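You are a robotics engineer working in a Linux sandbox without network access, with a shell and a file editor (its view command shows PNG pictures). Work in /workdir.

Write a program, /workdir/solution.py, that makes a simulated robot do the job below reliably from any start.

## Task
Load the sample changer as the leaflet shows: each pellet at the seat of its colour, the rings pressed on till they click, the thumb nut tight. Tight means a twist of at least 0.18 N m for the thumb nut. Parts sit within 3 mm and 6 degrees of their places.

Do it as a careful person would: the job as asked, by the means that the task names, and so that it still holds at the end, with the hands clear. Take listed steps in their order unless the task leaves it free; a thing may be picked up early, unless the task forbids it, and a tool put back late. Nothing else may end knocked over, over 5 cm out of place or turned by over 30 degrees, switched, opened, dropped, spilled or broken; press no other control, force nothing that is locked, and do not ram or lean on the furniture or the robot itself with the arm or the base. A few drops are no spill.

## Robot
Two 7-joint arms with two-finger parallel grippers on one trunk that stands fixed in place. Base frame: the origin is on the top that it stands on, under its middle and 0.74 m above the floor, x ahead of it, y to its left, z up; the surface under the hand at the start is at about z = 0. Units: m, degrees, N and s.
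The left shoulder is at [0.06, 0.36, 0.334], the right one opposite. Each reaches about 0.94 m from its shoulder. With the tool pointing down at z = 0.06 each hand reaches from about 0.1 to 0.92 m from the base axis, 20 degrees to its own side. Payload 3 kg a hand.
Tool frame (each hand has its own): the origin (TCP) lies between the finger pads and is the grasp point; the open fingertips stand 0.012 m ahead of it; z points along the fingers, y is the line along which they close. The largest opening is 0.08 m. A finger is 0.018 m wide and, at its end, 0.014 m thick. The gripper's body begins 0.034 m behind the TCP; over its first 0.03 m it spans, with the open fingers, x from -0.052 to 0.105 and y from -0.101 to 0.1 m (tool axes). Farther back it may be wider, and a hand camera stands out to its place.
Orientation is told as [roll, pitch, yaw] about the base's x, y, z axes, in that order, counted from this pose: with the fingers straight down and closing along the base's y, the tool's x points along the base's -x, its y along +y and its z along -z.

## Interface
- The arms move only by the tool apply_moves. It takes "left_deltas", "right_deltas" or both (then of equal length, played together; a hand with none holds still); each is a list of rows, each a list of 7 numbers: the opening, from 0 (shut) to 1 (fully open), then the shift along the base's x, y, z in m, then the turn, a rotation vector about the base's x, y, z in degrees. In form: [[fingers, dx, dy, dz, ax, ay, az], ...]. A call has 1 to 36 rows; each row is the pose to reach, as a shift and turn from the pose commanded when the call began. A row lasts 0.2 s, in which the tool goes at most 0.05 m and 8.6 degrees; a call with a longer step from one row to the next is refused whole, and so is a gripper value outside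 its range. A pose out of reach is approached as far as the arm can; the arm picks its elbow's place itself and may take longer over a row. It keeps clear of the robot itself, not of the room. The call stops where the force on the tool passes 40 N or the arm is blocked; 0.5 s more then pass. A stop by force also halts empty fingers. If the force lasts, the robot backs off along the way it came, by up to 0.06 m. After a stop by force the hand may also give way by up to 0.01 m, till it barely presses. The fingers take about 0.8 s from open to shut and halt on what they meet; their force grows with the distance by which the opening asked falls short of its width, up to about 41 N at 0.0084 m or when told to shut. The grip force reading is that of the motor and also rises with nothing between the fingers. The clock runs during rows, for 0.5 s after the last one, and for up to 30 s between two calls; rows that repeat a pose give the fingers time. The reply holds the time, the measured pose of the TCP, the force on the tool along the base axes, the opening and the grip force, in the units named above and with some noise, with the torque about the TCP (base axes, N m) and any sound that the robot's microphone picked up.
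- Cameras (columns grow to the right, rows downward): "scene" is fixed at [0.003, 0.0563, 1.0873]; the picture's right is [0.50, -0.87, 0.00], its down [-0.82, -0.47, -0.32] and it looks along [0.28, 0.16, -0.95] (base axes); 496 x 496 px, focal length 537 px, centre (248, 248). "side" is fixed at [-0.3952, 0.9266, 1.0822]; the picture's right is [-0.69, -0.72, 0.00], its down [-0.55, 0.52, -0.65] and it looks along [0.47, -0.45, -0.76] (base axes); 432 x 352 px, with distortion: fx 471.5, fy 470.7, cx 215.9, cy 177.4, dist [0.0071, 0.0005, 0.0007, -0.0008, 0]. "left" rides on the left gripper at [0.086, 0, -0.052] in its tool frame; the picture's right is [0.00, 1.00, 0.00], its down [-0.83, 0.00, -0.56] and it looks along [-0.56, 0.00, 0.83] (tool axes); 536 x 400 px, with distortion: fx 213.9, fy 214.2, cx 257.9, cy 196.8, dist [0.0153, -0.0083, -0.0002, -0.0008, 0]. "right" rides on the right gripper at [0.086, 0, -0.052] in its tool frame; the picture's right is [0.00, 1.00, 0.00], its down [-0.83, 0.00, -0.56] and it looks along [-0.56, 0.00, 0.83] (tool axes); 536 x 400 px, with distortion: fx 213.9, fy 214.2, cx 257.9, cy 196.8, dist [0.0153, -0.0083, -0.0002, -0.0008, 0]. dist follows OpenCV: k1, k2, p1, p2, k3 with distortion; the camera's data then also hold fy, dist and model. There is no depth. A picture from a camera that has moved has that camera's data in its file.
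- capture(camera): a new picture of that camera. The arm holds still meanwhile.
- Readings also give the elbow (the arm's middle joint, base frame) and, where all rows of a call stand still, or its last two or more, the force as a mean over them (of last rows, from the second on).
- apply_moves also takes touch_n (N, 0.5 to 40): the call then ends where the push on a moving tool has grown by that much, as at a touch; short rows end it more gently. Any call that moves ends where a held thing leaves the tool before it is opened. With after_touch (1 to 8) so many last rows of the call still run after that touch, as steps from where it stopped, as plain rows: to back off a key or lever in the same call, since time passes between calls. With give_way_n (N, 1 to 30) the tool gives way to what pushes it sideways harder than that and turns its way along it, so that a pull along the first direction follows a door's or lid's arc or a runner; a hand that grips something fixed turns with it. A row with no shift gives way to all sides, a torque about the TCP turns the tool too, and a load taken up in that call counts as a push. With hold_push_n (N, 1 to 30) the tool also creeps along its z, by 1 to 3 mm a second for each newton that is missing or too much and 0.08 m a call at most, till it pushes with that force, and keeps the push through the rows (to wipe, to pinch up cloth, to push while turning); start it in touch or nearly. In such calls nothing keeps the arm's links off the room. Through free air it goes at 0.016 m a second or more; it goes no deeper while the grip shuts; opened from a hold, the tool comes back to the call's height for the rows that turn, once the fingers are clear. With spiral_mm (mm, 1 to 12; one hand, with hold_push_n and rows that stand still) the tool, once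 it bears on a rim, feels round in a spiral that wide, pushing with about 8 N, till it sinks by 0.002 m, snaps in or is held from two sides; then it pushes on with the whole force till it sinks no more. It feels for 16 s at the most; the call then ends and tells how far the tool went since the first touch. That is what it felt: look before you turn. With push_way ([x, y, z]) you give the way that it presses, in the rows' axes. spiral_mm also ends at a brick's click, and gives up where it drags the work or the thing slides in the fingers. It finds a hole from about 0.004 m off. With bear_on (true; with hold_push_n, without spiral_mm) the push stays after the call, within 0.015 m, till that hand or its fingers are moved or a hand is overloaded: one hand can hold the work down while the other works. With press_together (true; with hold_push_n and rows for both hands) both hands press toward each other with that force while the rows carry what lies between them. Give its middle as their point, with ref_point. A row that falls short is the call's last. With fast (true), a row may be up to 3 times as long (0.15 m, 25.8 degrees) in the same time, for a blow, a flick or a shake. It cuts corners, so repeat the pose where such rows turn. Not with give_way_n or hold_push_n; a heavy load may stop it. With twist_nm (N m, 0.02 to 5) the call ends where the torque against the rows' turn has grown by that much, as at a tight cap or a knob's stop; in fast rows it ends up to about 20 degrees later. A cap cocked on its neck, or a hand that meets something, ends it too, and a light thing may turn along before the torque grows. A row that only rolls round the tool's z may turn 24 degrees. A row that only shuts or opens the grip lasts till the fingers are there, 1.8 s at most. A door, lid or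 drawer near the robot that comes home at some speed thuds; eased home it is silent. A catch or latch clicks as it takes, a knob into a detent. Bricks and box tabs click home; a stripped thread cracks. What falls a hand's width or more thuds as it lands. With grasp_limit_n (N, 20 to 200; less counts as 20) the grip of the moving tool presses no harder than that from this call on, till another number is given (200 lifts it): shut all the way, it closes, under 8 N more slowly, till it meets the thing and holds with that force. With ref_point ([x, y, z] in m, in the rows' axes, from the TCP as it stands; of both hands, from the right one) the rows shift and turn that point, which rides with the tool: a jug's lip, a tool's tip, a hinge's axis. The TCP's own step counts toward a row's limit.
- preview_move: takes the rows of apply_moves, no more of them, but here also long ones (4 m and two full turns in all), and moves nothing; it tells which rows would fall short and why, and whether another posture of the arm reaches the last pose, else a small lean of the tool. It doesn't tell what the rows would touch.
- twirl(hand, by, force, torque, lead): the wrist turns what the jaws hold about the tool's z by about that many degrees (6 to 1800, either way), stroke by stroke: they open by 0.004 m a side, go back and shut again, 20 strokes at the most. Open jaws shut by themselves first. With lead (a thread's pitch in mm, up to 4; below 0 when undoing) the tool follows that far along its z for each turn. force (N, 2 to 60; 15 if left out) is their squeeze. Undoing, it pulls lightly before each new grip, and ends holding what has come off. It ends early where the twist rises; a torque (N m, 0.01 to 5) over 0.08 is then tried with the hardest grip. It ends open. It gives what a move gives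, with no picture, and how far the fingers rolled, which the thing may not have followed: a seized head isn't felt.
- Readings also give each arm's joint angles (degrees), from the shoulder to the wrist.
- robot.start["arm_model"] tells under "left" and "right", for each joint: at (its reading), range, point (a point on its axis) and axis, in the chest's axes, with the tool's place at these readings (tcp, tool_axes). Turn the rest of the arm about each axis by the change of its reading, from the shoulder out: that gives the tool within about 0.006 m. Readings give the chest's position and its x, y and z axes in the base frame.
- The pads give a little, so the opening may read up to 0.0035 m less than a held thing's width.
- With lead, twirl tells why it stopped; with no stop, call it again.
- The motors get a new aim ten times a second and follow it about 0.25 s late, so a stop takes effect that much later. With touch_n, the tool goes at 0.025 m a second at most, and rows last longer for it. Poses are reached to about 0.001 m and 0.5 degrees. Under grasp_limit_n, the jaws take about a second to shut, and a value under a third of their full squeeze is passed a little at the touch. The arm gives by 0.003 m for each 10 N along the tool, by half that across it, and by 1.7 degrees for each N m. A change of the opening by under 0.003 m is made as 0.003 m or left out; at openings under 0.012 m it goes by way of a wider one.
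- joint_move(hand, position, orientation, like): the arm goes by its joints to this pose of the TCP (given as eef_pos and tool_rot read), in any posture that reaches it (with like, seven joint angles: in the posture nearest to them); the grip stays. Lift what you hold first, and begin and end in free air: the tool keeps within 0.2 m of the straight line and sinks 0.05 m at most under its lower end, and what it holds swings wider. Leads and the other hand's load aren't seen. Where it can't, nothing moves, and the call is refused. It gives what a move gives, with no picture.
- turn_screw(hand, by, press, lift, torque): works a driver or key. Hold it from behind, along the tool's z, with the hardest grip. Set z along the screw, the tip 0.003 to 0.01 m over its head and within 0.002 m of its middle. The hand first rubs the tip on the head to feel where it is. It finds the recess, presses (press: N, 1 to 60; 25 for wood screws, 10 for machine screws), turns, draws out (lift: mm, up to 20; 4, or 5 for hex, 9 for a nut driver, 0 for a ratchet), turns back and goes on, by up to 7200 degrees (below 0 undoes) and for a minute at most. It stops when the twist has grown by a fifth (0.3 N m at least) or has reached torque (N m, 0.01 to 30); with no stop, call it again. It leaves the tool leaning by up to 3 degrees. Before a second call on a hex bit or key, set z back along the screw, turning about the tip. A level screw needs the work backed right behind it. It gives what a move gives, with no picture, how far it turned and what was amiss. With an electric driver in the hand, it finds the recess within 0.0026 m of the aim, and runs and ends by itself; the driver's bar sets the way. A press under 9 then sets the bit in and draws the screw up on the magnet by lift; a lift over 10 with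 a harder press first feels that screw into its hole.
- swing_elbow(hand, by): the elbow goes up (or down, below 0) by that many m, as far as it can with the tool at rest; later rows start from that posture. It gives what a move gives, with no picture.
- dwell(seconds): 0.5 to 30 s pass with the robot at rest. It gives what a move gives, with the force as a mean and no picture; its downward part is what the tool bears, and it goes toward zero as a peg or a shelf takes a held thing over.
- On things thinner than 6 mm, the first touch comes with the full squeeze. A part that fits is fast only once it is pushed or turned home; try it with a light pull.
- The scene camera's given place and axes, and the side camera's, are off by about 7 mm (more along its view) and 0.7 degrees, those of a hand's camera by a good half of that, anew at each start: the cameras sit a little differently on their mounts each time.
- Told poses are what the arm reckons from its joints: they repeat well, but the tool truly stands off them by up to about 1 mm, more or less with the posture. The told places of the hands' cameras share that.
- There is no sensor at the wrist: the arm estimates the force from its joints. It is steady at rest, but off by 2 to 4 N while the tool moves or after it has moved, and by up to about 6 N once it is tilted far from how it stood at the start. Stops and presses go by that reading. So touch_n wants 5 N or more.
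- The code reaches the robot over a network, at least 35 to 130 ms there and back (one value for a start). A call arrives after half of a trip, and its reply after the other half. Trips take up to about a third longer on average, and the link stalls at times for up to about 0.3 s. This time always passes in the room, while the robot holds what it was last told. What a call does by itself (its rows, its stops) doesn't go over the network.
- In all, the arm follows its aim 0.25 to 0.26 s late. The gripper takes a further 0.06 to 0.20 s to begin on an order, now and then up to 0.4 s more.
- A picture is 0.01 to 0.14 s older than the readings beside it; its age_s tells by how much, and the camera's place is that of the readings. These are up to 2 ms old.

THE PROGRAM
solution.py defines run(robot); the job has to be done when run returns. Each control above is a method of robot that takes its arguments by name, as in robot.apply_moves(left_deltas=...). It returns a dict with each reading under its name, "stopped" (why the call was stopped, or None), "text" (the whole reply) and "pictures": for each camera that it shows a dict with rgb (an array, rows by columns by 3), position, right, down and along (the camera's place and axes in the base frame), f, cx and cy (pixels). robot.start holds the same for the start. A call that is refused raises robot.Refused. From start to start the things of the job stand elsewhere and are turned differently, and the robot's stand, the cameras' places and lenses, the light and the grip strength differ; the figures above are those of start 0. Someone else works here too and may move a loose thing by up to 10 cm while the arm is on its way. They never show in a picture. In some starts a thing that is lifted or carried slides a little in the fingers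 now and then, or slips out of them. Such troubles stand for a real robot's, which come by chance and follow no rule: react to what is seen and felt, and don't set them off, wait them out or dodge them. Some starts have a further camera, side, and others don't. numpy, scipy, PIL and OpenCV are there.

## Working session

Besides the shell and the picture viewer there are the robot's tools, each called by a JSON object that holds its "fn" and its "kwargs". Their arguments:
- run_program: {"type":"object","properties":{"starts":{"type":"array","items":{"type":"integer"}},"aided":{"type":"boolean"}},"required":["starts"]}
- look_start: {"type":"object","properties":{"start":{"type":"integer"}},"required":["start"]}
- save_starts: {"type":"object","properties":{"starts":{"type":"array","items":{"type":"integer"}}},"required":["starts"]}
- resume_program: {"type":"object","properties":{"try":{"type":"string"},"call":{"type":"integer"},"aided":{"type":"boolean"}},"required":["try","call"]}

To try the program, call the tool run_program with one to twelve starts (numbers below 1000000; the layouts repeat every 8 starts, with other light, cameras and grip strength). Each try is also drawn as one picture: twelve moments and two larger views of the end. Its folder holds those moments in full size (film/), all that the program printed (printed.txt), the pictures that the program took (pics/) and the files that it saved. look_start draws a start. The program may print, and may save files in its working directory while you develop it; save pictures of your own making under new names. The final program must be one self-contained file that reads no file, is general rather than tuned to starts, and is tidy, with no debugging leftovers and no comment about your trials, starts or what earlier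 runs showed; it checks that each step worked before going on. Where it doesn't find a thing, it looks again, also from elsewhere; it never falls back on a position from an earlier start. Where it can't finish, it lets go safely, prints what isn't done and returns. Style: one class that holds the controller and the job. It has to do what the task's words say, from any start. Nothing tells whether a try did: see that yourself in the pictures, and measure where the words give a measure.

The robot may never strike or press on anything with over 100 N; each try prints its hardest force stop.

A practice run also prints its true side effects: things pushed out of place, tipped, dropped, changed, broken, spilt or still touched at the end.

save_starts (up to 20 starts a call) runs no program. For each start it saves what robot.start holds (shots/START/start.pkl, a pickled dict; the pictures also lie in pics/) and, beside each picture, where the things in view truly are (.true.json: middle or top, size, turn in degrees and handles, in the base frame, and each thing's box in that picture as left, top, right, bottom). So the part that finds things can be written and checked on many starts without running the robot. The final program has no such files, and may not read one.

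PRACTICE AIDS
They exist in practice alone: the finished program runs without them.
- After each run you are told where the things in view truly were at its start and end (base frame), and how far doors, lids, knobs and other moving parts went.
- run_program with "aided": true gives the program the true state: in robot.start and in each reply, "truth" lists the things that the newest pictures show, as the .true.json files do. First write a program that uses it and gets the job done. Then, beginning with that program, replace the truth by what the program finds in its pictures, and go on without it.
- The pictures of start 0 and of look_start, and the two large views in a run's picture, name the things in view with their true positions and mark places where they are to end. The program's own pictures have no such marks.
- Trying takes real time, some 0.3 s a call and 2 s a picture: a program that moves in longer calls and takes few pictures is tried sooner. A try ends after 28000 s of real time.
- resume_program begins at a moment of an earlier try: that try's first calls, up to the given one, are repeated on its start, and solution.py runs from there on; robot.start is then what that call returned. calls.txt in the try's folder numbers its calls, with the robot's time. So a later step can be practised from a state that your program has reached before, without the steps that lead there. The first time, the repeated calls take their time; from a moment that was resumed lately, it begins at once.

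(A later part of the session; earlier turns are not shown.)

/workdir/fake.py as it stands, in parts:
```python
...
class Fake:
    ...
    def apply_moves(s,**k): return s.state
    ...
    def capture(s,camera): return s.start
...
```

{"fn": "run_program", "kwargs": {"starts": [2]}}

```text
start 2: the program ran to its end; ended at 909 s after 559 calls; force stops 0; side effects: changer knob is still touched; picture: runs/011_start2/film.png
truly, at the start (base frame, m): sample changer middle [0.345, 0.223, 0.046], turned -144.0 degrees; sample cup middle [0.279, 0.385, 0.01], turned -133.0 degrees; blue pellet middle [0.555, 0.409, 0.012], turned -142.0 degrees; sample cup middle [0.351, 0.442, 0.01], turned -100.0 degrees; red pellet middle [0.685, 0.52, 0.012], turned -142.0 degrees; sample cup middle [0.458, 0.541, 0.01], turned -124.0 degrees; green pellet middle [0.505, 0.38, 0.012], turned -142.0 degrees; sample cup middle [0.469, 0.46, 0.01], turned -114.0 degrees; yellow pellet middle [0.645, 0.479, 0.012], turned -142.0 degrees; sample cup middle [0.548, 0.665, 0.01], turned -141.0 degrees; purple pellet middle [0.595, 0.45, 0.012], turned -142.0 degrees; white spacer middle [0.283, 0.095, 0.017], turned -148.0 degrees; dust cover middle [0.176, -0.028, 0.009], turned -135.0 degrees; snap ring middle [0.148, 0.212, 0.008], turned 163.0 degrees; snap ring middle [0.228, 0.133, 0.008], turned 149.0 degrees; snap ring middle [0.096, 0.124, 0.008], turned 114.0 degrees
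truly, at the end (base frame, m): sample changer middle [0.41, 0.177, 0.046], turned -143.0 degrees; sample cup middle [0.373, 0.226, 0.04], turned -151.0 degrees; blue pellet middle [0.373, 0.226, 0.052], turned -105.0 degrees; sample cup middle [0.352, 0.158, 0.04], turned -116.0 degrees; red pellet middle [0.352, 0.158, 0.052], turned 148.0 degrees; sample cup middle [0.468, 0.159, 0.04], turned -161.0 degrees; green pellet middle [0.411, 0.117, 0.052], turned 154.0 degrees; sample cup middle [0.444, 0.227, 0.04], turned -167.0 degrees; yellow pellet middle [0.468, 0.159, 0.052], turned -102.0 degrees; sample cup middle [0.41, 0.117, 0.04], turned 177.0 degrees; purple pellet middle [0.444, 0.227, 0.052], turned -109.0 degrees; white spacer middle [0.409, 0.177, 0.047], turned -153.0 degrees; dust cover middle [0.41, 0.178, 0.073], turned -89.0 degrees; snap ring middle [0.352, 0.158, 0.052], turned 134.0 degrees; snap ring middle [0.444, 0.227, 0.052], turned 100.0 degrees; snap ring middle [0.373, 0.226, 0.052], turned 80.0 degrees
Setback: the cup isn't where it was seen.
Setback: the cup isn't where it was seen.
Setback: the right arm finds no free way.
Setback: the right arm finds no free way.
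Setback: the right arm finds no free way.
Setback: the left arm finds no free way.
Setback: the left arm finds no free way.
Setback: the left arm finds no free way.
Setback: the left arm finds no free way.
lf.load(kind)
    ~~~~~~~~~^^^^^^
  File "solution.py", line 1504, in load
    self.place(next(arm for arm in self.arms.values() if arm.held))
    ~~~~~~~~~~^^^^^^^^^^^^^^^^^^^^^^^^^^^^^^^^^^^^^^^^^^^^^^^^^^^^^
  File "solution.py", line 1577, in g
    try: r = fn(self, *a, **k)
             ~~^^^^^^^^^^^^^^^
  File "solution.py", line 1469, in place
    return self.screw_on(arm, pos)
           ~~~~~~~~~~~~~^^^^^^^^^^
  File "solution.py", line 1577, in g
    try: r = fn(self, *a, **k)
             ~~^^^^^^^^^^^^^^^
  File "solution.py", line 1482, in screw_on
    raise SystemExit
SystemExit

calls 559 real 849 cpu 135
```

```bash
cd /workdir/runs/011_start2 && ls | head -30 | tr '\n' ' '; du -sh .; wc log.txt; head -135 log.txt | cut -c1-210
```

```text
calls.txt film film.png log.txt pics printed.txt solution.py 27M	.
  758 15792 89449 log.txt
> survey ()
   #1 t1 r0.6 apply r n1 g1.00 d[ 0.   0.  22.2]  -> [549.7 105.4 340.7] [0.1 0.  0. ] F[ 1.   1.2 -1.9] w0.0801  
   #2 t2 r0.6 apply l n3 g1.00 d[ 0.   0.  74.8]  -> [389.1 510.6 340.2] [0. 0. 0.] F[ 1.1  0.5 -1.4] w0.0801  
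> look_elsewhere (0.33)
   #3 t5 r1.1 joint l dq[0 0 0 0 0 0 0]  -> [427.3 542.7 440.3] [ -0.2   0.  -28.6] F[ 1.6 -0.1 -1.9] w0.0801  
 = look_elsewhere  -> view5 cpu1.2
> look_elsewhere (0.33)
   #6 t8 r1.0 joint r dq[-5  0  5  0  1  0  0]  -> [433.1  11.1 441.2] [-3.9  0.4 54.5] F[0.6 2.  0. ] w0.0801  
   #7 t10 r0.9 joint r dq[-1  0  1  0  0  0  0]  -> [ 319.3 -102.4  452.9] [  0.    0.2 110.5] F[ 1.1  1.9 -0.7] w0.0801  
 = look_elsewhere  -> view9 cpu0.3
> look_elsewhere (0.33)
   #10 t14 r1.0 joint l dq[ 4  0 -4  0  0  0  0]  -> [598.4 480.3 482. ] [ 8.7  3.3 -2.3] F[0.8 0.4 1.2] w0.0801  
   #11 t15 r0.8 joint l dq[ 2  0 -3  0  1  0  0]  -> [728.5 410.5 473.4] [ 0.2  0.  25.7] F[ 1.3  0.7 -0.8] w0.0801  
 = look_elsewhere  -> view13 cpu0.3
> look_elsewhere (0.33)
   #16 t20 r1.6 joint r dq[ 1  0 -1  0  0  0  1]  -> [224.9 -55.  376.2] [   0.1   -0.1 -131.3] F[2.3 0.6 0.6] w0.0801  
 = look_elsewhere  -> view18 cpu0.3
> look_elsewhere (0.33)
 = route (right, [ 1.5865 -0.8983  0.5195  2.422   0.3989  1.5498  1.3321]) -> 2 cpu0.4
   #19 t25 r1.7 joint r dq[ 1  0 -1  0  0  0  1]  -> [  41.9 -168.9  433.3] [ -0.2   0.  150.2] F[ 1.6  1.4 -0.1] w0.0801  
   #20 t28 r1.5 joint r dq[-1  0  0  0  0  0  0]  -> [ -49.1 -128.6  446.6] [-1.1  0.  91.1] F[ 1.7 -0.5  1.2] w0.0801  
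   #21 t30 r1.2 joint r dq[-2 -1  1  0  1  1 -1]  -> [-169.7 -128.9  448.2] [-0.1 -0.1 33.7] F[ 2.7  1.  -0.2] w0.0801  
 = look_elsewhere  -> view23 cpu0.7
> look_elsewhere (0.33)
   #24 t34 r1.2 joint l dq[ 2  0 -2  0  1  0 -1]  -> [718.9 469.7 438.5] [ -1.    0.9 -39.4] F[ 1.7 -0.5 -0.3] w0.0801  
   #25 t36 r1.0 joint l dq[ 2 -1 -3  0  2  0 -1]  -> [700.6 522.9 424.1] [  -0.1   -0.1 -105.2] F[ 1.3 -0.7  0. ] w0.0801  
 = look_elsewhere  -> view27 cpu0.3
> calibrate_hand (left)
   #30 t42 r1.7 joint l dq[ 2  0 -2  0  1  0  0]  -> [641.1 300.3 341.4] [ -3.2  -0.5 -91.4] F[1.9 0.5 0.6] w0.0801  
   #31 t44 r0.7 joint l dq[ 2  0 -2  0  0  0  0]  -> [513.2 207.6 256.9] [ -3.7   1.4 -66.9] F[ 2.5 -0.2  0.3] w0.0801  
   #32 t45 r1.0 joint l dq[ 1  0 -1  0 -1  0  0]  -> [384.9 223.7 189.6] [  0.   -0.2 -34.7] F[1.9 0.3 0. ] w0.0801  
   #35 t50 r1.7 joint l dq[ 1  0 -1  0 -1  0  0]  -> [357.5 185.7 145. ] [   0.1    0.  -145.1] F[2.7 0.9 1. ] w0.0801  
   #38 t54 r1.5 joint l dq[-2  0  2  0  1  0 -1]  -> [391.5 196.7 158.6] [ -1.1  -0.3 -33.9] F[-0.2 -0.5 -0.7] w0.0801  
   #39 t58 r1.5 joint l dq[-1  0  1  0  1  0  0]  -> [425.2 223.5 164.6] [ 0.1  0.2 77.4] F[ 1.6 -0.4  0. ] w0.0801  
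   #42 t61 r1.0 joint l dq[0 0 0 0 0 0 1]  -> [395.2 161.2 210.1] [ 0.1 -0.3 17.5] F[ 3.2  0.4 -0.7] w0.0801  
     cal [-0.0021 -0.0008  0.0045  0.0054  0.0063 -0.008 ]
 = calibrate (left, (view34, view37, view41, view44)) -> ([0.4098 0.177  0.9593 0.    ], 0.7174) cpu0.2
> calibrate_hand (right)
   #45 t65 r1.3 joint l dq[0 0 0 0 0 0 0]  -> [423.4 405.8 335.3] [ 0.   0.3 83.4] F[ 2.6  0.  -0.8] w0.0801  
 = route (right, [ 0.9902  0.4366  0.0036  1.8466 -0.002   0.8584  1.2719]) -> None cpu0.7
 = route (right, [ 0.9902  0.4366  0.0036  1.8466 -0.002   0.8584 -1.3461]) -> None cpu0.7
   #46 t70 r1.9 joint l dq[-2  3  1  0  3 -1 -2]  -> [499.2 531.7 415.5] [-4.3 -4.5  0.7] F[ 0.9 -0.3 -1.1] w0.0801  
   #47 t73 r1.4 joint l dq[0 1 0 0 1 0 0]  -> [528.4 691.7 438.5] [  3.7  -4.8 -78.7] F[ 1.2 -0.9 -0.8] w0.0801  
   #48 t76 r1.7 joint l dq[ 0 -1  1  0 -1  1  1]  -> [507.3 842.2 439.3] [   0.2   -0.1 -156.2] F[ 1.3 -0.7 -1.5] w0.0801  
 = route (right, [ 1.5426  0.5209 -0.6111  1.8344  0.3723  0.9027  1.2719]) -> None cpu0.8
 = route (right, [ 1.5426  0.5209 -0.6111  1.8344  0.3723  0.9027 -1.3461]) -> 2 cpu0.5
   #49 t80 r1.6 joint r dq[-1  0  1  0  1  0 -1]  -> [-116.1 -121.8  539.4] [  6.8   0.9 108. ] F[ 0.5  1.  -1.8] w0.0801  
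   #50 t82 r1.5 joint r dq[-1  0  0  0  0  0 -1]  -> [ -33.8 -129.5  615.8] [  4.3 -11.9 179.8] F[-0.6  1.9  0.3] w0.0801  
   #51 t84 r0.9 joint r dq[-4  0  4  0  1  1  0]  -> [146.6 137.5 454.6] [ 10.3 -19.8 148. ] F[1.8 0.5 1.3] w0.0801  
   #52 t86 r0.8 joint r dq[-1  0  1  0  0  0  0]  -> [410.  176.7 189.6] [  0.3  -0.2 120.5] F[-0.4  2.1  0.3] w0.0801  
   #55 t90 r2.1 joint r dq[-2  0  2  0 -2  0  1]  -> [377.6 153.5 144.6] [   0.1    0.  -124.3] F[ 1.  -0.1  0.3] w0.0801  
   #58 t95 r1.9 joint r dq[ 2  0 -2  0  1  0 -1]  -> [414.2 166.4 145. ] [  0.3   0.  120.8] F[ 1.3  0.5 -0.5] w0.0801  
   #59 t99 r1.7 joint r dq[0 0 0 0 0 0 0]  -> [450.1 176.6 144.9] [-0.1  0.1  6.1] F[-1.3  0.3 -0.2] w0.0801  
   #62 t102 r1.2 joint r dq[ 1  0 -1  0  0  0  0]  -> [422.5 139.2 189.4] [  0.   -0.1 -43.9] F[ 1.1  2.4 -0.2] w0.0801  
     cal [ 0.0016  0.002   0.0012  0.006   0.0011 -0.0007]
 = calibrate (right, (view54, view57, view61, view64)) -> ([0.41   0.1773 0.9517 0.    ], 0.9775) cpu0.1
 = take_stock (view) scene {'cup': 6, 'pellet': 5, 'ring': 5, 'spacer': 1, 'cover': 1, 'nut': 1}
 = take_stock (view) side {'cup': 6, 'pellet': 5, 'ring': 5, 'spacer': 1, 'cover': 1, 'nut': 1}
 = take_stock (view14) scene {'cup': 7, 'pellet': 5, 'ring': 5, 'spacer': 1, 'cover': 1, 'nut': 1}
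 = take_stock (view15) side {'cup': 7, 'pellet': 5, 'ring': 5, 'spacer': 1, 'cover': 1, 'nut': 1}
 = take_stock (view28) scene {'cup': 8, 'pellet': 5, 'ring': 5, 'spacer': 1, 'cover': 1, 'nut': 1}
 = take_stock (view29) side {'cup': 8, 'pellet': 5, 'ring': 5, 'spacer': 1, 'cover': 1, 'nut': 1}
 = take_stock (view) right {'cup': 8, 'pellet': 5, 'ring': 5, 'spacer': 1, 'cover': 1, 'nut': 1}
 = take_stock (view) left {'cup': 8, 'pellet': 5, 'ring': 5, 'spacer': 1, 'cover': 1, 'nut': 1}
 = take_stock (view5) left {'cup': 8, 'pellet': 5, 'ring': 5, 'spacer': 1, 'cover': 1, 'nut': 1}
 = take_stock (view9) right {'cup': 8, 'pellet': 5, 'ring': 5, 'spacer': 1, 'cover': 1, 'nut': 1}
 = take_stock (view13) left {'cup': 8, 'pellet': 5, 'ring': 5, 'spacer': 1, 'cover': 1, 'nut': 1}
 = take_stock (view18) right {'cup': 8, 'pellet': 5, 'ring': 5, 'spacer': 1, 'cover': 1, 'nut': 1}
 = take_stock (view23) right {'cup': 8, 'pellet': 5, 'ring': 5, 'spacer': 1, 'cover': 1, 'nut': 1}
 = take_stock (view27) left {'cup': 8, 'pellet': 5, 'ring': 5, 'spacer': 1, 'cover': 1, 'nut': 1}
 = table {yaw=-0.7854 axes=[[ 0.7071  0.7071  0.    ] [-0.7071  0.7071  0.    ] [ 0.      0.      1.    ]] centre=[0.4061 0.1909 0.    ]} leaflet {foot=[0.4938 0.0784 0.    ] axes=[[ 0.8313  0.5559  0.    ] [-0
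      {kind=pellet colour=red foot=[0.6856 0.5193 0.006 ] score=0.2303 missed=0 error=0.003178}
      {kind=pellet colour=blue foot=[0.5591 0.4076 0.006 ] score=0.02224 missed=0 error=0.003154}
      {kind=pellet colour=green foot=[0.507 0.378 0.006] score=0.2195 missed=0 error=0.004076}
      {kind=pellet colour=purple foot=[0.5966 0.4497 0.006 ] score=0.222 missed=0 error=0.003533}
      {kind=pellet colour=yellow foot=[0.6461 0.4787 0.006 ] score=0.2123 missed=0 error=0.003335}
      {kind=cover colour=grey foot=[ 0.1754 -0.0281  0.    ] score=0.323 missed=0 error=0.003058}
      {kind=spacer colour=grey foot=[0.2834 0.0959 0.    ] score=0.09745 missed=0 error=0.004116}
      {kind=nut colour=black foot=[ 0.0513 -0.1037  0.    ] score=0.1115 missed=0 error=0.004145}
      {kind=ring colour=black foot=[0.0958 0.1241 0.    ] score=0.2532 missed=0 error=0.003237}
      {kind=ring colour=black foot=[0.2281 0.132  0.    ] score=0.04668 missed=0 error=0.002858}
      {kind=ring colour=black foot=[0.1486 0.2091 0.    ] score=0.2629 missed=0 error=0.004208}
      {kind=ring colour=black foot=[-0.1016  0.0834  0.    ] score=0.1288 missed=0 error=0.004093}
      {kind=ring colour=black foot=[0.0193 0.0916 0.    ] score=0.2356 missed=0 error=0.003581}
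      {kind=cup colour=grey foot=[0.4702 0.4601 0.    ] score=0.2424 missed=0 error=0.002913}
      {kind=cup colour=grey foot=[0.2877 0.2173 0.    ] score=0.2591 missed=0 error=0.004857}
      {kind=cup colour=grey foot=[0.5462 0.6649 0.    ] score=0.2092 missed=0 error=0.003231}
      {kind=cup colour=grey foot=[0.3101 0.2874 0.    ] score=0.2321 missed=0 error=0.005362}
      {kind=cup colour=grey foot=[0.3708 0.2624 0.    ] score=0.187 missed=0 error=0.005408}
      {kind=cup colour=grey foot=[0.2804 0.384  0.    ] score=0.2785 missed=0 error=0.002454}
      {kind=cup colour=grey foot=[0.3512 0.4423 0.    ] score=0.2981 missed=0 error=0.002473}
      {kind=cup colour=grey foot=[0.4585 0.5382 0.    ] score=0.1584 missed=0 error=0.003705}
 = choose (cup, (0, 1, 2, 3, 4)) -> (right, {kind=cup colour=grey foot=[0.2877 0.2173 0.    ] score=0.2591 missed=0 error=0.004857}, 0, 1) cpu1.6
> take (right, {kind=cup colour=grey foot=[0.2877 0.2173 0.    ] score=0.2591 missed=0 error=0.004857}, 0, 1)
   #65 t113 r3.7 apply r n1 g0.67 d[0. 0. 0.]  -> [422.4 139.2 189.6] [  0.   -0.1 -43.8] F[ 0.5  0.8 -1.1] w0.0540  
   #66 t115 r0.9 joint r dq[0 0 0 0 0 0 0]  -> [287.9 217.7  73.1] [-0.2  0.2  6.6] F[1.5 1.2 1.1] w0.0540  
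 = take_stock (view68) right {'cup': 8, 'pellet': 5, 'ring': 5, 'spacer': 1, 'cover': 1, 'nut': 1}
! take the cup isn't where it was seen
 = choose (cup, (0, 1, 2, 3, 4)) -> (right, {kind=cup colour=grey foot=[0.3101 0.2874 0.    ] score=0.2321 missed=0 error=0.005362}, 0, 2) cpu1.5
> take (right, {kind=cup colour=grey foot=[0.3101 0.2874 0.    ] score=0.2321 missed=0 error=0.005362}, 0, 2)
   #69 t118 r1.1 apply r n1 g0.67 d[0. 0. 0.]  -> [287.8 217.3  73.6] [-0.1  0.2  6.6] F[ 1.5  1.4 -0.4] w0.0540  
   #70 t121 r1.1 joint l dq[-1  1  0  0  1 -1 -1]  -> [505.3 676.7 466.5] [   5.4   -1.3 -111.7] F[ 0.8  0.9 -1. ] w0.0801  
   #71 t123 r1.2 joint l dq[-2  1  1  0  1 -1 -1]  -> [455.5 508.8 425.7] [  0.    0.2 -63.6] F[1.4 0.2 0.3] w0.0801  
   #72 t124 r0.6 joint r dq[0 0 0 0 0 0 0]  -> [309.9 287.1  73.6] [0.1 0.2 7.1] F[ 0.  -0.1  0.4] w0.0540  
 = take_stock (view74) right {'cup': 7, 'pellet': 5, 'ring': 5, 'spacer': 1, 'cover': 1, 'nut': 1}
! take the cup isn't where it was seen
 = choose (cup, (0, 1, 2, 3, 4)) -> (left, {kind=cup colour=grey foot=[0.5462 0.6649 0.    ] score=0.2092 missed=0 error=0.003231}, 0, 3) cpu1.4
> take (left, {kind=cup colour=grey foot=[0.5462 0.6649 0.    ] score=0.2092 missed=0 error=0.003231}, 0, 3)
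   #75 t128 r1.0 apply l n1 g0.67 d[0. 0. 0.]  -> [455.6 508.9 425.7] [ -0.1   0.2 -63.8] F[1.5 0.1 0.4] w0.0540  
   #76 t131 r1.3 joint r dq[ 0  0 -1  0  0  0  0]  -> [606.4  42.  320.4] [ 0.   0.1 20.2] F[ 1.   0.4 -0.6] w0.0540  
   #77 t133 r0.8 joint l dq[0 0 0 0 0 0 0]  -> [551.  568.3 333.5] [  8.    6.6 -46. ] F[ 1.6 -0.7  0.4] w0.0540  
   #78 t135 r0.9 joint l dq[0 0 0 0 0 0 0]  -> [546.3 665.4  73.1] [  0.    0.1 -26.1] F[ 0.9 -0.2  1. ] w0.0540  
 = take_stock (view80) left {'cup': 6, 'pellet': 5, 'ring': 5, 'spacer': 1, 'cover': 1, 'nut': 1}
 = fit_part ((view80), cup) -> ([ 0.548   0.6658 -0.0003], 0.5462) cpu0.0
   #81 t138 r0.7 apply l n1 g0.67 d[  1.6   0.5 -25.2] {'touch_n': 8} -> [547.7 665.1  47.9] [  0.1   0.1 -26.1] F[ 2.1 -0.6  1.2] w0.0540  
   #82 t140 r0.9 apply l n8 g0.67 d[  0.3   0.7 -29.7] {'touch_n': 8} -> [548.2 665.8  18.2] [ -0.4   0.  -26.1] F[ 0.4 -1.1  0.5] w0.0540  
 = fit_part ((view84), cup) -> ([0.5481 0.6657 0.0001], 0.5346) cpu0.0
   #85 t143 r1.0 apply l n1 g0.00 d[0. 0. 0.]  -> [548.1 665.9  18.4] [ -0.4  -0.1 -26.1] F[ 0.5 -0.9  0.8] w0.0392  
   #86 t144 r1.0 apply l n4 g0.00 d[-0.1 -0.1 54.8]  -> [547.7 666.1  73.1] [ -0.3  -0.1 -26.1] F[ 1.3 -0.1 -3.2] w0.0392  
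> place (left)
 = route (right, [ 1.6568  0.076   0.5615  2.0754 -0.048   1.0023 -0.6908]) -> None cpu1.0
 = route (right, [ 1.6618 -0.3707  0.7144  2.3721  0.2738  1.0713 -2.1681]) -> None cpu1.0
 = route (right, [ 1.9702 -0.5891  0.4262  2.3823  0.2398  1.3132 -0.839 ]) -> None cpu1.1
   #87 t150 r3.7 joint r dq[ 3  0 -3  0 -1  0  0]  -> [462.2 -82.6 439.9] [ 8.5 -5.7 77.9] F[0.7 1.9 0.7] w0.0540  
   #88 t152 r1.5 joint r dq[ 1  0 -1  0  0  0  1]  -> [ 292.7 -202.4  450.2] [ -0.1   0.  136.1] F[ 2.   0.8 -0.4] w0.0540  
   #89 t154 r1.7 joint l dq[-1  0  1  0  0  0  0]  -> [564.2 347.4  85.9] [ -0.2  -0.3 -47.8] F[ 1.2  0.6 -2.1] w0.0392  
   #90 t156 r1.4 joint l dq[-1  0  1  0  0  0  0]  -> [410.6 115.9  93.8] [ -0.2   0.  -69.2] F[ 2.   0.  -2.4] w0.0392  
 = measure_grip (view92, {kind=cup colour=grey grip=[ 0.0001 -0.     -0.0183  0.    ] site=3 tries=1}) -> ([ 0.0024  0.0007 -0.0192 -0.025 ], 0.6406) cpu0.1
 = fit_changer (view92, [0.41   0.1773 0.9517 0.    ]) -> ([ 0.4098  0.177   0.9582 -0.0002], 0.9304) cpu0.0
   #93 t159 r1.5 apply l n2 g0.00 d[ -1.4   1.2 -34.9] {'touch_n': 8} -> [409.4 117.1  58.9] [  0.1   1.6 -69.2] F[ 1.4  1.4 -1.5] w0.0392  
   #94 t160 r0.5 apply l n1 g0.00 d[-0.   0.5 -0.6] {'touch_n': 8} -> [409.6 118.4  58.6] [  0.1   1.6 -69.1] F[ 1.   0.1 -2.5] w0.0392  
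   #95 t161 r0.5 apply l n1 g0.00 d[-0.2 -0.8 -0.3] {'touch_n': 8} -> [409.5 117.5  58. ] [ -0.1   1.1 -69.1] F[ 1.2  0.9 -1.8] w0.0392  
   #96 t164 r2.6 apply l n13 g0.00 d[  0.    0.  -12.4] {'touch_n': 8} -> [409.6 116.5  48.5] [  0.    0.9 -69.2] F[1.6 0.  1.5] w0.0392 STOP stopped in row 13 (left hand): the force on the tool changed by as m
   #97 t166 r1.0 apply l n1 g0.60 d[0. 0. 0.]  -> [408.9 117.8  48.5] [  0.    0.9 -69.2] F[0.4 0.  1.1] w0.0482  
   #98 t167 r0.6 apply l n3 g0.60 d[ 0.   0.  43.6]  -> [408.6 117.5  92.5] [  0.    0.8 -69.2] F[ 1.6 -0.6 -2. ] w0.0482  
```

View /workdir/runs/011_start2/film.png

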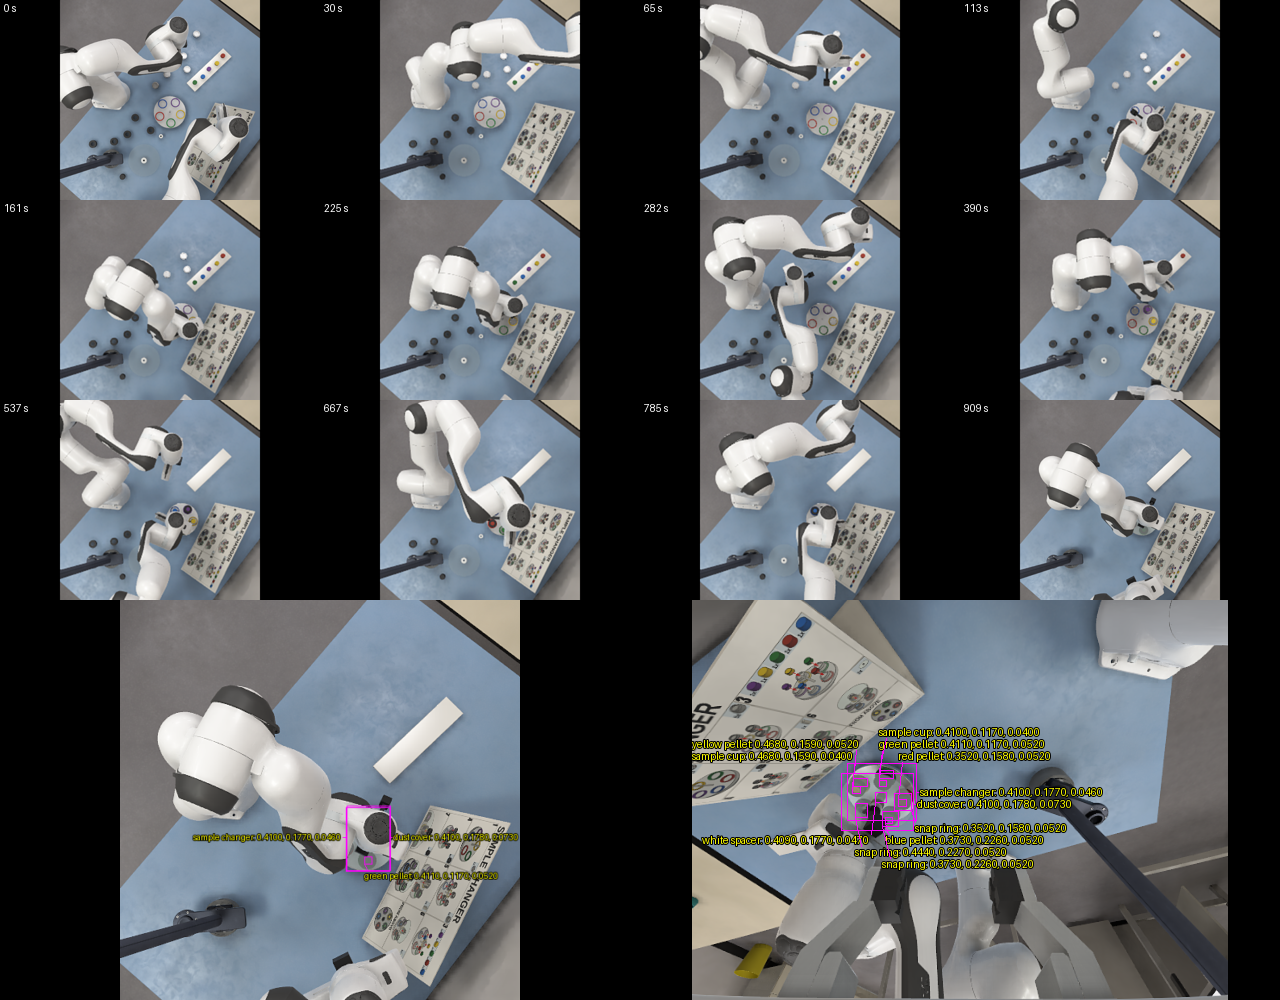

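```bash
cd /workdir/runs/011_start2 && grep -E "measure_grip|inspect|spiral|heard|^!" log.txt | sed -e 's/colour=[a-z]* //; s/ = //; s/tries=//; s/cpu.*//; s/measure_grip/MG/' | cut -c1-200; grep -c "None cpu" log.txt
```

```text
! take the cup isn't where it was seen
! take the cup isn't where it was seen
MG (view92, {kind=cup grip=[ 0.0001 -0.     -0.0183  0.    ] site=3 1}) -> ([ 0.0024  0.0007 -0.0192 -0.025 ], 0.6406) 
inspect (left, cup) -> ([-0.0005  0.0006 -0.0004], 0.6884) 
MG (view115, {kind=cup grip=[ 0.0003  0.     -0.0183  0.    ] site=4 1}) -> ([ 0.0025  0.0006 -0.0192 -0.0268], 0.5728) 
inspect (left, cup) -> ([-0.0004  0.0001 -0.0007], 0.6939) 
MG (view136, {kind=cup grip=[-0.0001  0.     -0.0189  0.    ] site=0 1}) -> ([ 0.002   0.0007 -0.0197 -0.0276], 0.6063) 
inspect (left, cup) -> ([ 0.0001 -0.0001 -0.0006], 0.5594) 
MG (view163, {kind=cup grip=[ 0.0001 -0.     -0.0179  0.    ] site=2 1}) -> ([ 0.0014  0.0006 -0.0186 -0.019 ], 0.7056) 
inspect (left, cup) -> ([-0.0009 -0.0001 -0.0004], 0.5759) 
MG (view193, {kind=cup grip=[ 0.     0.    -0.018  0.   ] site=1 1}) -> ([ 0.002   0.0001 -0.019  -0.0275], 0.6844) 
   #198 t307 r7.5 apply r n1 g0.00 d[0. 0. 0.] {'hold_push_n': 10, 'spiral_mm': 3, 'push_way': [0, 0, -1]} -> [373.  225.2  50.8] [  -0.9    1.6 -179.6] F[ 1.2  1.9 -0.3] w0.0389 STOP stopped in row 1
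inspect (right, cup) -> ([ 0.0004  0.0005 -0.0001], 0.7079) 
MG (view218, {kind=pellet grip=[ 0.0008 -0.     -0.0184  0.    ] site=4 1}) -> ([ 0.004   0.0001 -0.0207 -0.0221], 0.6897) 
inspect (left, pellet) -> ([-0.      0.0013 -0.0001], 0.7556) 
MG (view239, {kind=pellet grip=[ 0.0002 -0.     -0.0183  0.    ] site=0 1}) -> ([ 0.0011  0.0005 -0.0189 -0.0024], 0.9655) 
inspect (left, pellet) -> ([-0.0014 -0.0008 -0.0002], 0.6444) 
MG (view260, {kind=pellet grip=[ 0.0009  0.     -0.018   0.    ] site=3 1}) -> ([ 0.0001  0.0005 -0.0173  0.0441], 0.9655) 
   #265 t406 r8.9 apply l n1 g0.00 d[0. 0. 0.] {'hold_push_n': 10, 'spiral_mm': 3, 'push_way': [0, 0, -1]} -> [409.9 117.3  63.2] [ -0.8  -3.  -23.5] F[ 1.3 -0.5 -0.1] w0.0241 STOP stopped in row 1 (l
inspect (left, pellet) -> ([-0.0016  0.0017  0.0006], 0.7761) 
MG (view287, {kind=pellet grip=[ 0.0009  0.     -0.0179  0.    ] site=2 1}) -> ([ 0.0016  0.0005 -0.0183 -0.0088], 0.8966) 
inspect (left, pellet) -> ([-0.001   0.0019  0.0005], 0.7556) 
MG (view311, {kind=pellet grip=[ 0.0005 -0.     -0.0177  0.    ] site=1 1}) -> ([ 0.0014  0.0006 -0.0182 -0.0029], 0.9655) 
inspect (left, pellet) -> ([-0.0012 -0.0013 -0.0002], 0.7556) 
MG (view338, {kind=ring grip=[ 0.0005  0.     -0.0155  0.    ] site=0 1}) -> ([ 0.0009  0.0003 -0.0158 -0.0085], 0.806) 
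   #341 t513 r6.9 apply r n18 g0.00 d[  0.   0. -18.] {'touch_n': 32} -> [444.9 226.4  59.1] [ 0.   0.1 55.1] F[-0.7  1.8 -0.2] w0.0406 STOP stopped in row 18 (right hand): the force on the tool chang
inspect (right, ring) -> ([-0.0006  0.0003  0.0004], 0.82) 
MG (view359, {kind=ring grip=[-0.      0.     -0.0165  0.    ] site=2 1}) -> ([ 0.0006  0.0003 -0.0169 -0.0118], 0.7549) 
   #363 t546 r7.1 apply r n19 g0.00 d[  0.   0. -18.] {'touch_n': 32} -> [352.3 157.7  59.1] [ 0.   0.3 58.7] F[-1.6  2.4  1.8] w0.0406 STOP stopped in row 19 (right hand): the force on the tool chang
inspect (right, ring) -> ([0.0001 0.0004 0.0002], 0.7838) 
MG (view385, {kind=ring grip=[-0.     -0.     -0.0165  0.    ] site=1 1}) -> ([ 0.0007  0.0001 -0.0169 -0.012 ], 0.9036) 
   #390 t585 r6.6 apply r n19 g0.00 d[  0.   0. -18.] {'touch_n': 32} -> [374.8 226.5  59. ] [  -0.2    1.2 -171.9] F[1.7 1.4 0.8] w0.0409 STOP stopped in row 19 (right hand): the force on the tool ch
inspect (right, ring) -> ([-0.0001  0.0003 -0.    ], 0.8416) 
! take the right arm finds no free way
! take the right arm finds no free way
! take the right arm finds no free way
! take the left arm finds no free way
! take the left arm finds no free way
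! take the left arm finds no free way
! take the left arm finds no free way
MG (view442, {kind=ring grip=[ 0.0094 -0.     -0.0158 -0.5236] site=4 1}) -> ([ 0.01    0.0006 -0.0159 -0.5317], 0.6575) 
   #447 t745 r11.7 apply l n1 g0.00 d[0. 0. 0.] {'hold_push_n': 10, 'spiral_mm': 3, 'push_way': [0, 0, -1]} -> [466.6 158.5  64.4] [   0.    31.2 -169.6] F[ 3.  -0.5 -0.2] w0.0417 STOP stopped in row 
   #448 t749 r6.0 apply l n19 g0.00 d[  0.   0. -18.] {'touch_n': 32} -> [467.3 158.7  60.2] [  -0.1   31.7 -169.8] F[4.3 1.2 0.2] w0.0417 STOP stopped in row 16 (left hand): the force on the tool cha
inspect (left, ring) -> ([0.001  0.0003 0.0006], 0.7046) 
MG (view474, {kind=ring grip=[-0.004   0.     -0.0173  0.2618] site=3 1}) -> ([-0.0032  0.0002 -0.0178  0.2593], 0.8746) 
   #479 t796 r6.7 apply r n19 g0.00 d[  0.   0. -18.] {'touch_n': 32} -> [410.6 118.5  58.3] [  0.4 -14.3 -90.2] F[-0.5  0.8  0.6] w0.0412 STOP stopped in row 16 (right hand): the force on the tool ch
inspect (right, ring) -> ([0.0001 0.0006 0.0002], 0.8256) 
MG (view499, {kind=spacer grip=[-0.      0.     -0.0315  0.    ] site=5 1}) -> ([-0.0002  0.0003 -0.0314  0.0122], 0.8715) 
inspect (right, spacer) -> ([ 0.0001  0.     -0.0004], 0.6351) 
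MG (view524, {kind=cover grip=[-0.0005  0.     -0.0181  0.    ] site=5 1}) -> ([ 0.0002  0.0001 -0.0185 -0.021 ], 0.6669) 
inspect (right, cover) -> ([0.0008 0.0006 0.0006], 0.6763) 
MG (view556, {kind=nut grip=[-0.0005 -0.     -0.0161  0.    ] site=5 1}) -> ([-0.0002  0.0006 -0.0164  0.0067], 0.8878) 
50
```

```bash
cd /workdir/runs/011_start2 && tail -75 log.txt | head -52 | cut -c1-190; ls /workdir/runs/011_start2/film | head -3; ls pics | head -5; ls /workdir/*.pkl; tail -3 calls.txt
```

```text
> place (right)
 = route (right, [ 0.9901  0.5201  0.0034  1.8607 -0.0025  0.7608 -2.69  ]) -> 2 cpu0.3
   #521 t851 r2.6 joint r dq[-3  0  3  0 -2  0  1]  -> [300.  163.7 156.9] [  -4.4    5.5 -157.4] F[ 0.  -0.3 -2.5] w0.0314  
   #522 t853 r1.4 joint r dq[ 2  0 -2  0  2  0 -1]  -> [410.2 176.8 138.6] [  -0.1   -0.1 -149.1] F[-1.3  1.7 -0.8] w0.0314  
 = measure_grip (view524, {kind=cover colour=grey grip=[-0.0005  0.     -0.0181  0.    ] site=5 tries=1}) -> ([ 0.0002  0.0001 -0.0185 -0.021 ], 0.6669) cpu0.1
 = fit_changer (view524, [0.41   0.1771 0.9516 0.    ]) -> ([0.4101 0.1771 0.9516 0.0002], 0.7312) cpu0.0
   #525 t856 r1.8 apply r n1 g0.00 d[ -0.4   0.5 -25.6] {'touch_n': 8} -> [409.6 177.4 113.1] [   0.1    1.  -148.6] F[0.7 0.5 0. ] w0.0314  
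   #526 t857 r0.9 apply r n1 g0.00 d[ 0.2 -0.2  0.4] {'touch_n': 8} -> [409.6 177.2 114.1] [   0.     1.7 -149.1] F[ 0.   0.9 -0.7] w0.0314  
   #527 t857 r0.9 apply r n1 g0.00 d[ 0.2 -0.  -0.6] {'touch_n': 8} -> [409.7 177.3 113.1] [   0.1    0.9 -149.2] F[ 0.   0.7 -1.6] w0.0314  
   #528 t860 r2.8 apply r n12 g0.00 d[  0.   0. -12.] {'touch_n': 8} -> [410.1 177.6 101.8] [   0.1    1.  -149.1] F[0.8 1.1 1.2] w0.0314  
   #529 t862 r1.7 apply r n5 g0.00 d[  0.   0. -15.] {'touch_n': 8} -> [410.1 177.9  86.6] [   0.1    1.  -149.1] F[0.2 2.2 0.1] w0.0314  
   #530 t864 r3.0 apply r n8 g0.00 d[ 0.   0.  -7.8] {'touch_n': 8} -> [410.  177.7  82.5] [   0.1    0.9 -149.1] F[0.7 0.4 1.2] w0.0314 STOP stopped in row 8 (right hand): the force on the 
   #531 t865 r1.0 apply r n1 g0.50 d[0. 0. 0.]  -> [410.  177.6  82.4] [   0.1    0.9 -149.1] F[0.7 0.7 1.3] w0.0395  
   #532 t867 r0.8 apply r n4 g0.50 d[ 0.   0.  56.3]  -> [409.9 176.9 138.5] [   0.1    0.9 -149.1] F[-0.2  1.  -0.6] w0.0395  
 = fit_changer (view534, [0.4101 0.1771 0.9516 0.    ]) -> ([0.4102 0.1773 0.9517 0.0002], 0.692) cpu0.0
 = fit_part ((view534), cover) -> ([0.411  0.178  0.0649], 0.6763) cpu0.0
 = inspect (right, cover) -> ([0.0008 0.0006 0.0006], 0.6763) cpu0.0
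 = choose (nut, (5)) -> (left, {kind=nut colour=black foot=[ 0.0519 -0.1033  0.    ] score=0.1835 missed=0 error=0.003092}, 0, 5) cpu0.9
> take (left, {kind=nut colour=black foot=[ 0.0519 -0.1033  0.    ] score=0.1835 missed=0 error=0.003092}, 0, 5)
   #535 t870 r1.0 apply l n1 g0.55 d[0. 0. 0.]  -> [514.9 576.  289.7] [  0.    0.2 -28.1] F[ 1.3  0.8 -1.6] w0.0437  
 = route (right, [ 1.6568  0.076   0.5615  2.0754 -0.048   1.0023 -0.6908]) -> None cpu0.8
 = route (right, [ 1.6618 -0.3707  0.7144  2.3721  0.2738  1.0713 -2.1681]) -> None cpu0.9
 = route (right, [ 1.0231 -0.73    0.9672  2.0516  0.5812  1.5617 -1.8804]) -> None cpu1.1
 = route (right, [ 1.9702 -0.5891  0.4262  2.3823  0.2398  1.3132 -0.839 ]) -> None cpu1.0
   #536 t875 r2.4 joint r dq[-4  0  4  0 -1  0  1]  -> [468.4  58.4 293. ] [   4.8    1.9 -138.8] F[-0.6  2.2  0.5] w0.0395  
   #537 t877 r1.1 joint r dq[-2  0  2  0  1  0 -1]  -> [468.4 -88.2 392.9] [  -0.1    0.2 -129. ] F[1.2 2.4 0.5] w0.0395  
 = route (left, [-2.688  -0.6106 -2.1334  2.4291 -1.0108  0.6095 -1.8522]) -> None cpu2.2
   #538 t881 r2.3 joint r dq[0 0 0 0 0 0 0]  -> [204.7   4.2 449.2] [   0.1    0.2 -159.4] F[ 0.7  2.4 -0.4] w0.0395  
 = route (left, [ 0.0797  1.5767  1.4336  2.3848 -1.6749  1.4811 -1.6428]) -> 2 cpu0.1
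   #539 t883 r1.3 joint l dq[-1  1  1  0 -1  0  0]  -> [467.  272.6 149.8] [ -25.9    1.8 -104.3] F[ 2.2  0.8 -0.4] w0.0437  
   #540 t885 r0.9 joint l dq[ 0 -2 -1  0  1 -1 -1]  -> [310.1  49.5 123.1] [ -21.2   -9.3 -176.8] F[ 2.3  0.9 -2.1] w0.0437  
   #541 t886 r0.8 joint l dq[ 0 -4 -1  0  2 -3  0]  -> [202.8 -40.9  90.5] [-10.6  -7.  151.6] F[ 2.   0.1 -0.3] w0.0437  
   #542 t887 r1.0 joint l dq[ 1 -5 -1  0  3 -4  0]  -> [  51.5 -103.3   71.2] [ -0.2   0.  124.4] F[ 1.9  0.4 -0.2] w0.0437  
 = take_stock (view544) left {'cup': 1, 'pellet': 0, 'ring': 0, 'spacer': 0, 'cover': 0, 'nut': 1}
 = fit_part ((view544), nut) -> ([ 0.0512 -0.1047  0.0005], 0.6351) cpu0.0
   #545 t890 r1.1 apply l n1 g0.55 d[ -0.5  -1.5 -24.7] {'touch_n': 8} -> [  51.5 -105.    46.4] [ -0.1   0.  124.5] F[ 0.3  0.2 -0.1] w0.0437  
   #546 t892 r1.2 apply l n8 g0.55 d[ -0.3   0.3 -29.9] {'touch_n': 8} -> [  50.6 -105.1   16.9] [ -0.1   0.  124.5] F[ 0.7 -0.4  0.5] w0.0437  
 = fit_part ((view548), nut) -> ([ 0.0513 -0.1052  0.0008], 0.7132) cpu0.0
   #549 t894 r0.8 apply l n1 g0.00 d[0. 0. 0.]  -> [  50.7 -105.    16.9] [ -0.1   0.  124.5] F[ 0.8 -0.3  0.4] w0.0286  
   #550 t896 r1.6 apply l n4 g0.00 d[ 0.5  0.3 54.6]  -> [  51.5 -104.    70.8] [ -0.1   0.  124.5] F[ 1.1 -0.3 -3. ] w0.0286  
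> place (left)
   #551 t898 r3.6 joint r dq[-2  0  1  0  1  0 -1]  -> [ 319.7 -102.4  453.2] [ -0.2   0.  110.4] F[0.6 0.5 0.1] w0.0395  
 = route (left, [ 0.4748 -0.073   0.006   2.7439  0.001   0.4707 -1.6428]) -> 3 cpu0.1
   #552 t900 r2.7 joint l dq[ 1 -1 -1  0  1 -1 -1]  -> [178.5 -69.1 103.8] [ -0.1  -0.1 170.5] F[-0.7  0.7 -1.5] w0.0286  
   #553 t902 r2.7 joint l dq[0 0 0 0 0 0 0]  -> [444.5  66.4 129.5] [ -11.5   10.2 -162.5] F[ 1.9 -0.6 -2.5] w0.0286  
   #554 t904 r5.4 joint l dq[ 0  0  0  0 -1  0  0]  -> [410.3 177.4 143.8] [  -0.1    0.3 -121.8] F[ 1.3  0.1 -1. ] w0.0286  
 = measure_grip (view556, {kind=nut colour=black grip=[-0.0005 -0.     -0.0161  0.    ] site=5 tries=1}) -> ([-0.0002  0.0006 -0.0164  0.0067], 0.8878) cpu0.1
 = fit_changer (view556, [0.4102 0.1773 0.9517 0.    ]) -> ([0.4101 0.1766 0.9587 0.0002], 0.7581) cpu0.0
   #557 t908 r3.2 apply l n2 g0.00 d[ -0.5  -0.4 -32.1] {'touch_n': 8} -> [409.3 176.9 111.3] [   0.2   -0.5 -121.6] F[ 1.4  0.5 -0.8] w0.0286  
   #558 t908 r1.0 apply l n1 g0.00 d[ 0.3 -0.1  0.1] {'touch_n': 8} -> [409.9 176.8 111.2] [   0.2   -0.5 -122.1] F[0.3 1.  0. ] w0.0286  
   #559 t909 r1.4 apply l n1 g0.00 d[-0.3  0.   0.2] {'touch_n': 8} -> [409.9 176.6 111.2] [  -0.2   -0.7 -121.6] F[0.  0.5 0.1] w0.0286  
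> screw_on (left, [0.4096 0.1768 0.0987])
00_0s.png
01_30s.png
02_65s.png
000_left.json
000_left.png
000_right.json
000_right.png
000_scene.json
557 907.5 s apply_moves
558 908.3 s apply_moves
559 909.1 s apply_movesls: cannot access '/workdir/*.pkl': No such file or directory
```

```bash
cd /workdir && ls -la runs/009_start2 runs/005_start2 | head -30; cat > solution.py <<'EOF'
import numpy as np, os
def run(robot):
    h='left'
    f=open('out.txt','w')
    def show(tag,o):
        print(tag,o['time'],o[h+'_eef_pos'],o[h+'_tool_rot'],'F',o[h+'_ft_force'],'T',o[h+'_torque'],'w',o[h+'_gripper_width'],o[h+'_grasp_force'],'q',o[h+'_joint angles'],o['stopped'],
          {k:v for k,v in o.items() if not k.startswith(('left_','right_','chest')) and k not in('text','time','pictures','stopped','truth') and 'allow' not in k},file=f,flush=True)
        return o
    try: open('/workdir/tmp/probe.txt','w').write(os.getcwd())
    except Exception as e: print('cannot write',e)
    show('start',robot.start)
    o=show('down',robot.apply_moves(left_deltas=[[0,0,0,-0.001*k,0,0,0] for k in range(1,12)],touch_n=6))
    robot.capture(camera=h)
    for i in range(2):
        o=show('roll',robot.apply_moves(left_deltas=[[0,0,0,0,0,0,-10*k] for k in range(1,4)],hold_push_n=5))
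    for i in range(14):
        o=show('twirl',robot.twirl(hand=h,by=360,force=15,torque=0.28,lead=1.25))
        print(o['text'][:600] if i==0 or o['stopped'] else '',file=f)
        if i in(0,3): robot.capture(camera=h)
        if o['stopped']: break
    robot.capture(camera=h)
    show('up',robot.apply_moves(left_deltas=[[.6,0,0,0.02*k,0,0,0] for k in range(1,4)]))
    robot.capture(camera=h)
EOF
```

```text
runs/005_start2:
total 45932
drwxr-xr-x  4 agent agent     4096 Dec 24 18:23 .
drwxr-xr-x 17 agent agent     4096 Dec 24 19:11 ..
-rw-r--r--  1 agent agent     3513 Jan  1  1970 calls.txt
drwxr-xr-x  2 agent agent     4096 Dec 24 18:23 film
-rw-r--r--  1 agent agent  1191386 Jan  1  1970 film.png
-rw-r--r--  1 agent agent 45784612 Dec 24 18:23 log.pkl
drwxr-xr-x  2 agent agent     4096 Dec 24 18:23 pics
-rw-r--r--  1 agent agent    25325 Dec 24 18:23 printed.txt
-rw-r--r--  1 agent agent     2787 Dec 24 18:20 solution.py

runs/009_start2:
total 7244
drwxr-xr-x  4 agent agent    4096 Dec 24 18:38 .
drwxr-xr-x 17 agent agent    4096 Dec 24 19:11 ..
-rw-r--r--  1 agent agent     377 Jan  1  1970 calls.txt
drwxr-xr-x  2 agent agent    4096 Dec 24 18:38 film
-rw-r--r--  1 agent agent 1035221 Jan  1  1970 film.png
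-rw-r--r--  1 agent agent 6352794 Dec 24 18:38 log.pkl
drwxr-xr-x  2 agent agent    4096 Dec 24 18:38 pics
-rw-r--r--  1 agent agent    3398 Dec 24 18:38 printed.txt
-rw-r--r--  1 agent agent    1158 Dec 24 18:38 solution.py
```

{"fn": "resume_program", "kwargs": {"try": "011_start2", "call": 559}}

```text
start 2: the program ran to its end; ended at 1089 s after 15 calls; force stops 0; side effects: none; picture: runs/012_start2/film.png
truly, at the start (base frame, m): sample changer middle [0.345, 0.223, 0.046], turned -144.0 degrees; sample cup middle [0.279, 0.385, 0.01], turned -133.0 degrees; blue pellet middle [0.555, 0.409, 0.012], turned -142.0 degrees; sample cup middle [0.351, 0.442, 0.01], turned -100.0 degrees; red pellet middle [0.685, 0.52, 0.012], turned -142.0 degrees; sample cup middle [0.458, 0.541, 0.01], turned -124.0 degrees; green pellet middle [0.505, 0.38, 0.012], turned -142.0 degrees; sample cup middle [0.469, 0.46, 0.01], turned -114.0 degrees; yellow pellet middle [0.645, 0.479, 0.012], turned -142.0 degrees; sample cup middle [0.548, 0.665, 0.01], turned -141.0 degrees; purple pellet middle [0.595, 0.45, 0.012], turned -142.0 degrees; white spacer middle [0.283, 0.095, 0.017], turned -148.0 degrees; dust cover middle [0.176, -0.028, 0.009], turned -135.0 degrees; snap ring middle [0.148, 0.212, 0.008], turned 163.0 degrees; snap ring middle [0.228, 0.133, 0.008], turned 149.0 degrees; snap ring middle [0.096, 0.124, 0.008], turned 114.0 degrees
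truly, at the end (base frame, m): sample changer middle [0.41, 0.177, 0.046], turned -143.0 degrees; sample cup middle [0.373, 0.226, 0.04], turned -151.0 degrees; blue pellet middle [0.373, 0.225, 0.052], turned -105.0 degrees; sample cup middle [0.352, 0.158, 0.04], turned -116.0 degrees; red pellet middle [0.352, 0.158, 0.052], turned 148.0 degrees; sample cup middle [0.468, 0.159, 0.04], turned -161.0 degrees; green pellet middle [0.41, 0.117, 0.052], turned 154.0 degrees; sample cup middle [0.444, 0.227, 0.04], turned -167.0 degrees; yellow pellet middle [0.467, 0.159, 0.052], turned -102.0 degrees; sample cup middle [0.41, 0.117, 0.04], turned 177.0 degrees; purple pellet middle [0.444, 0.226, 0.052], turned -109.0 degrees; white spacer middle [0.409, 0.177, 0.047], turned -153.0 degrees; dust cover middle [0.41, 0.177, 0.073], turned -89.0 degrees; snap ring middle [0.352, 0.158, 0.052], turned 134.0 degrees; snap ring middle [0.444, 0.227, 0.052], turned 101.0 degrees; snap ring middle [0.373, 0.226, 0.052], turned 80.0 degrees
```

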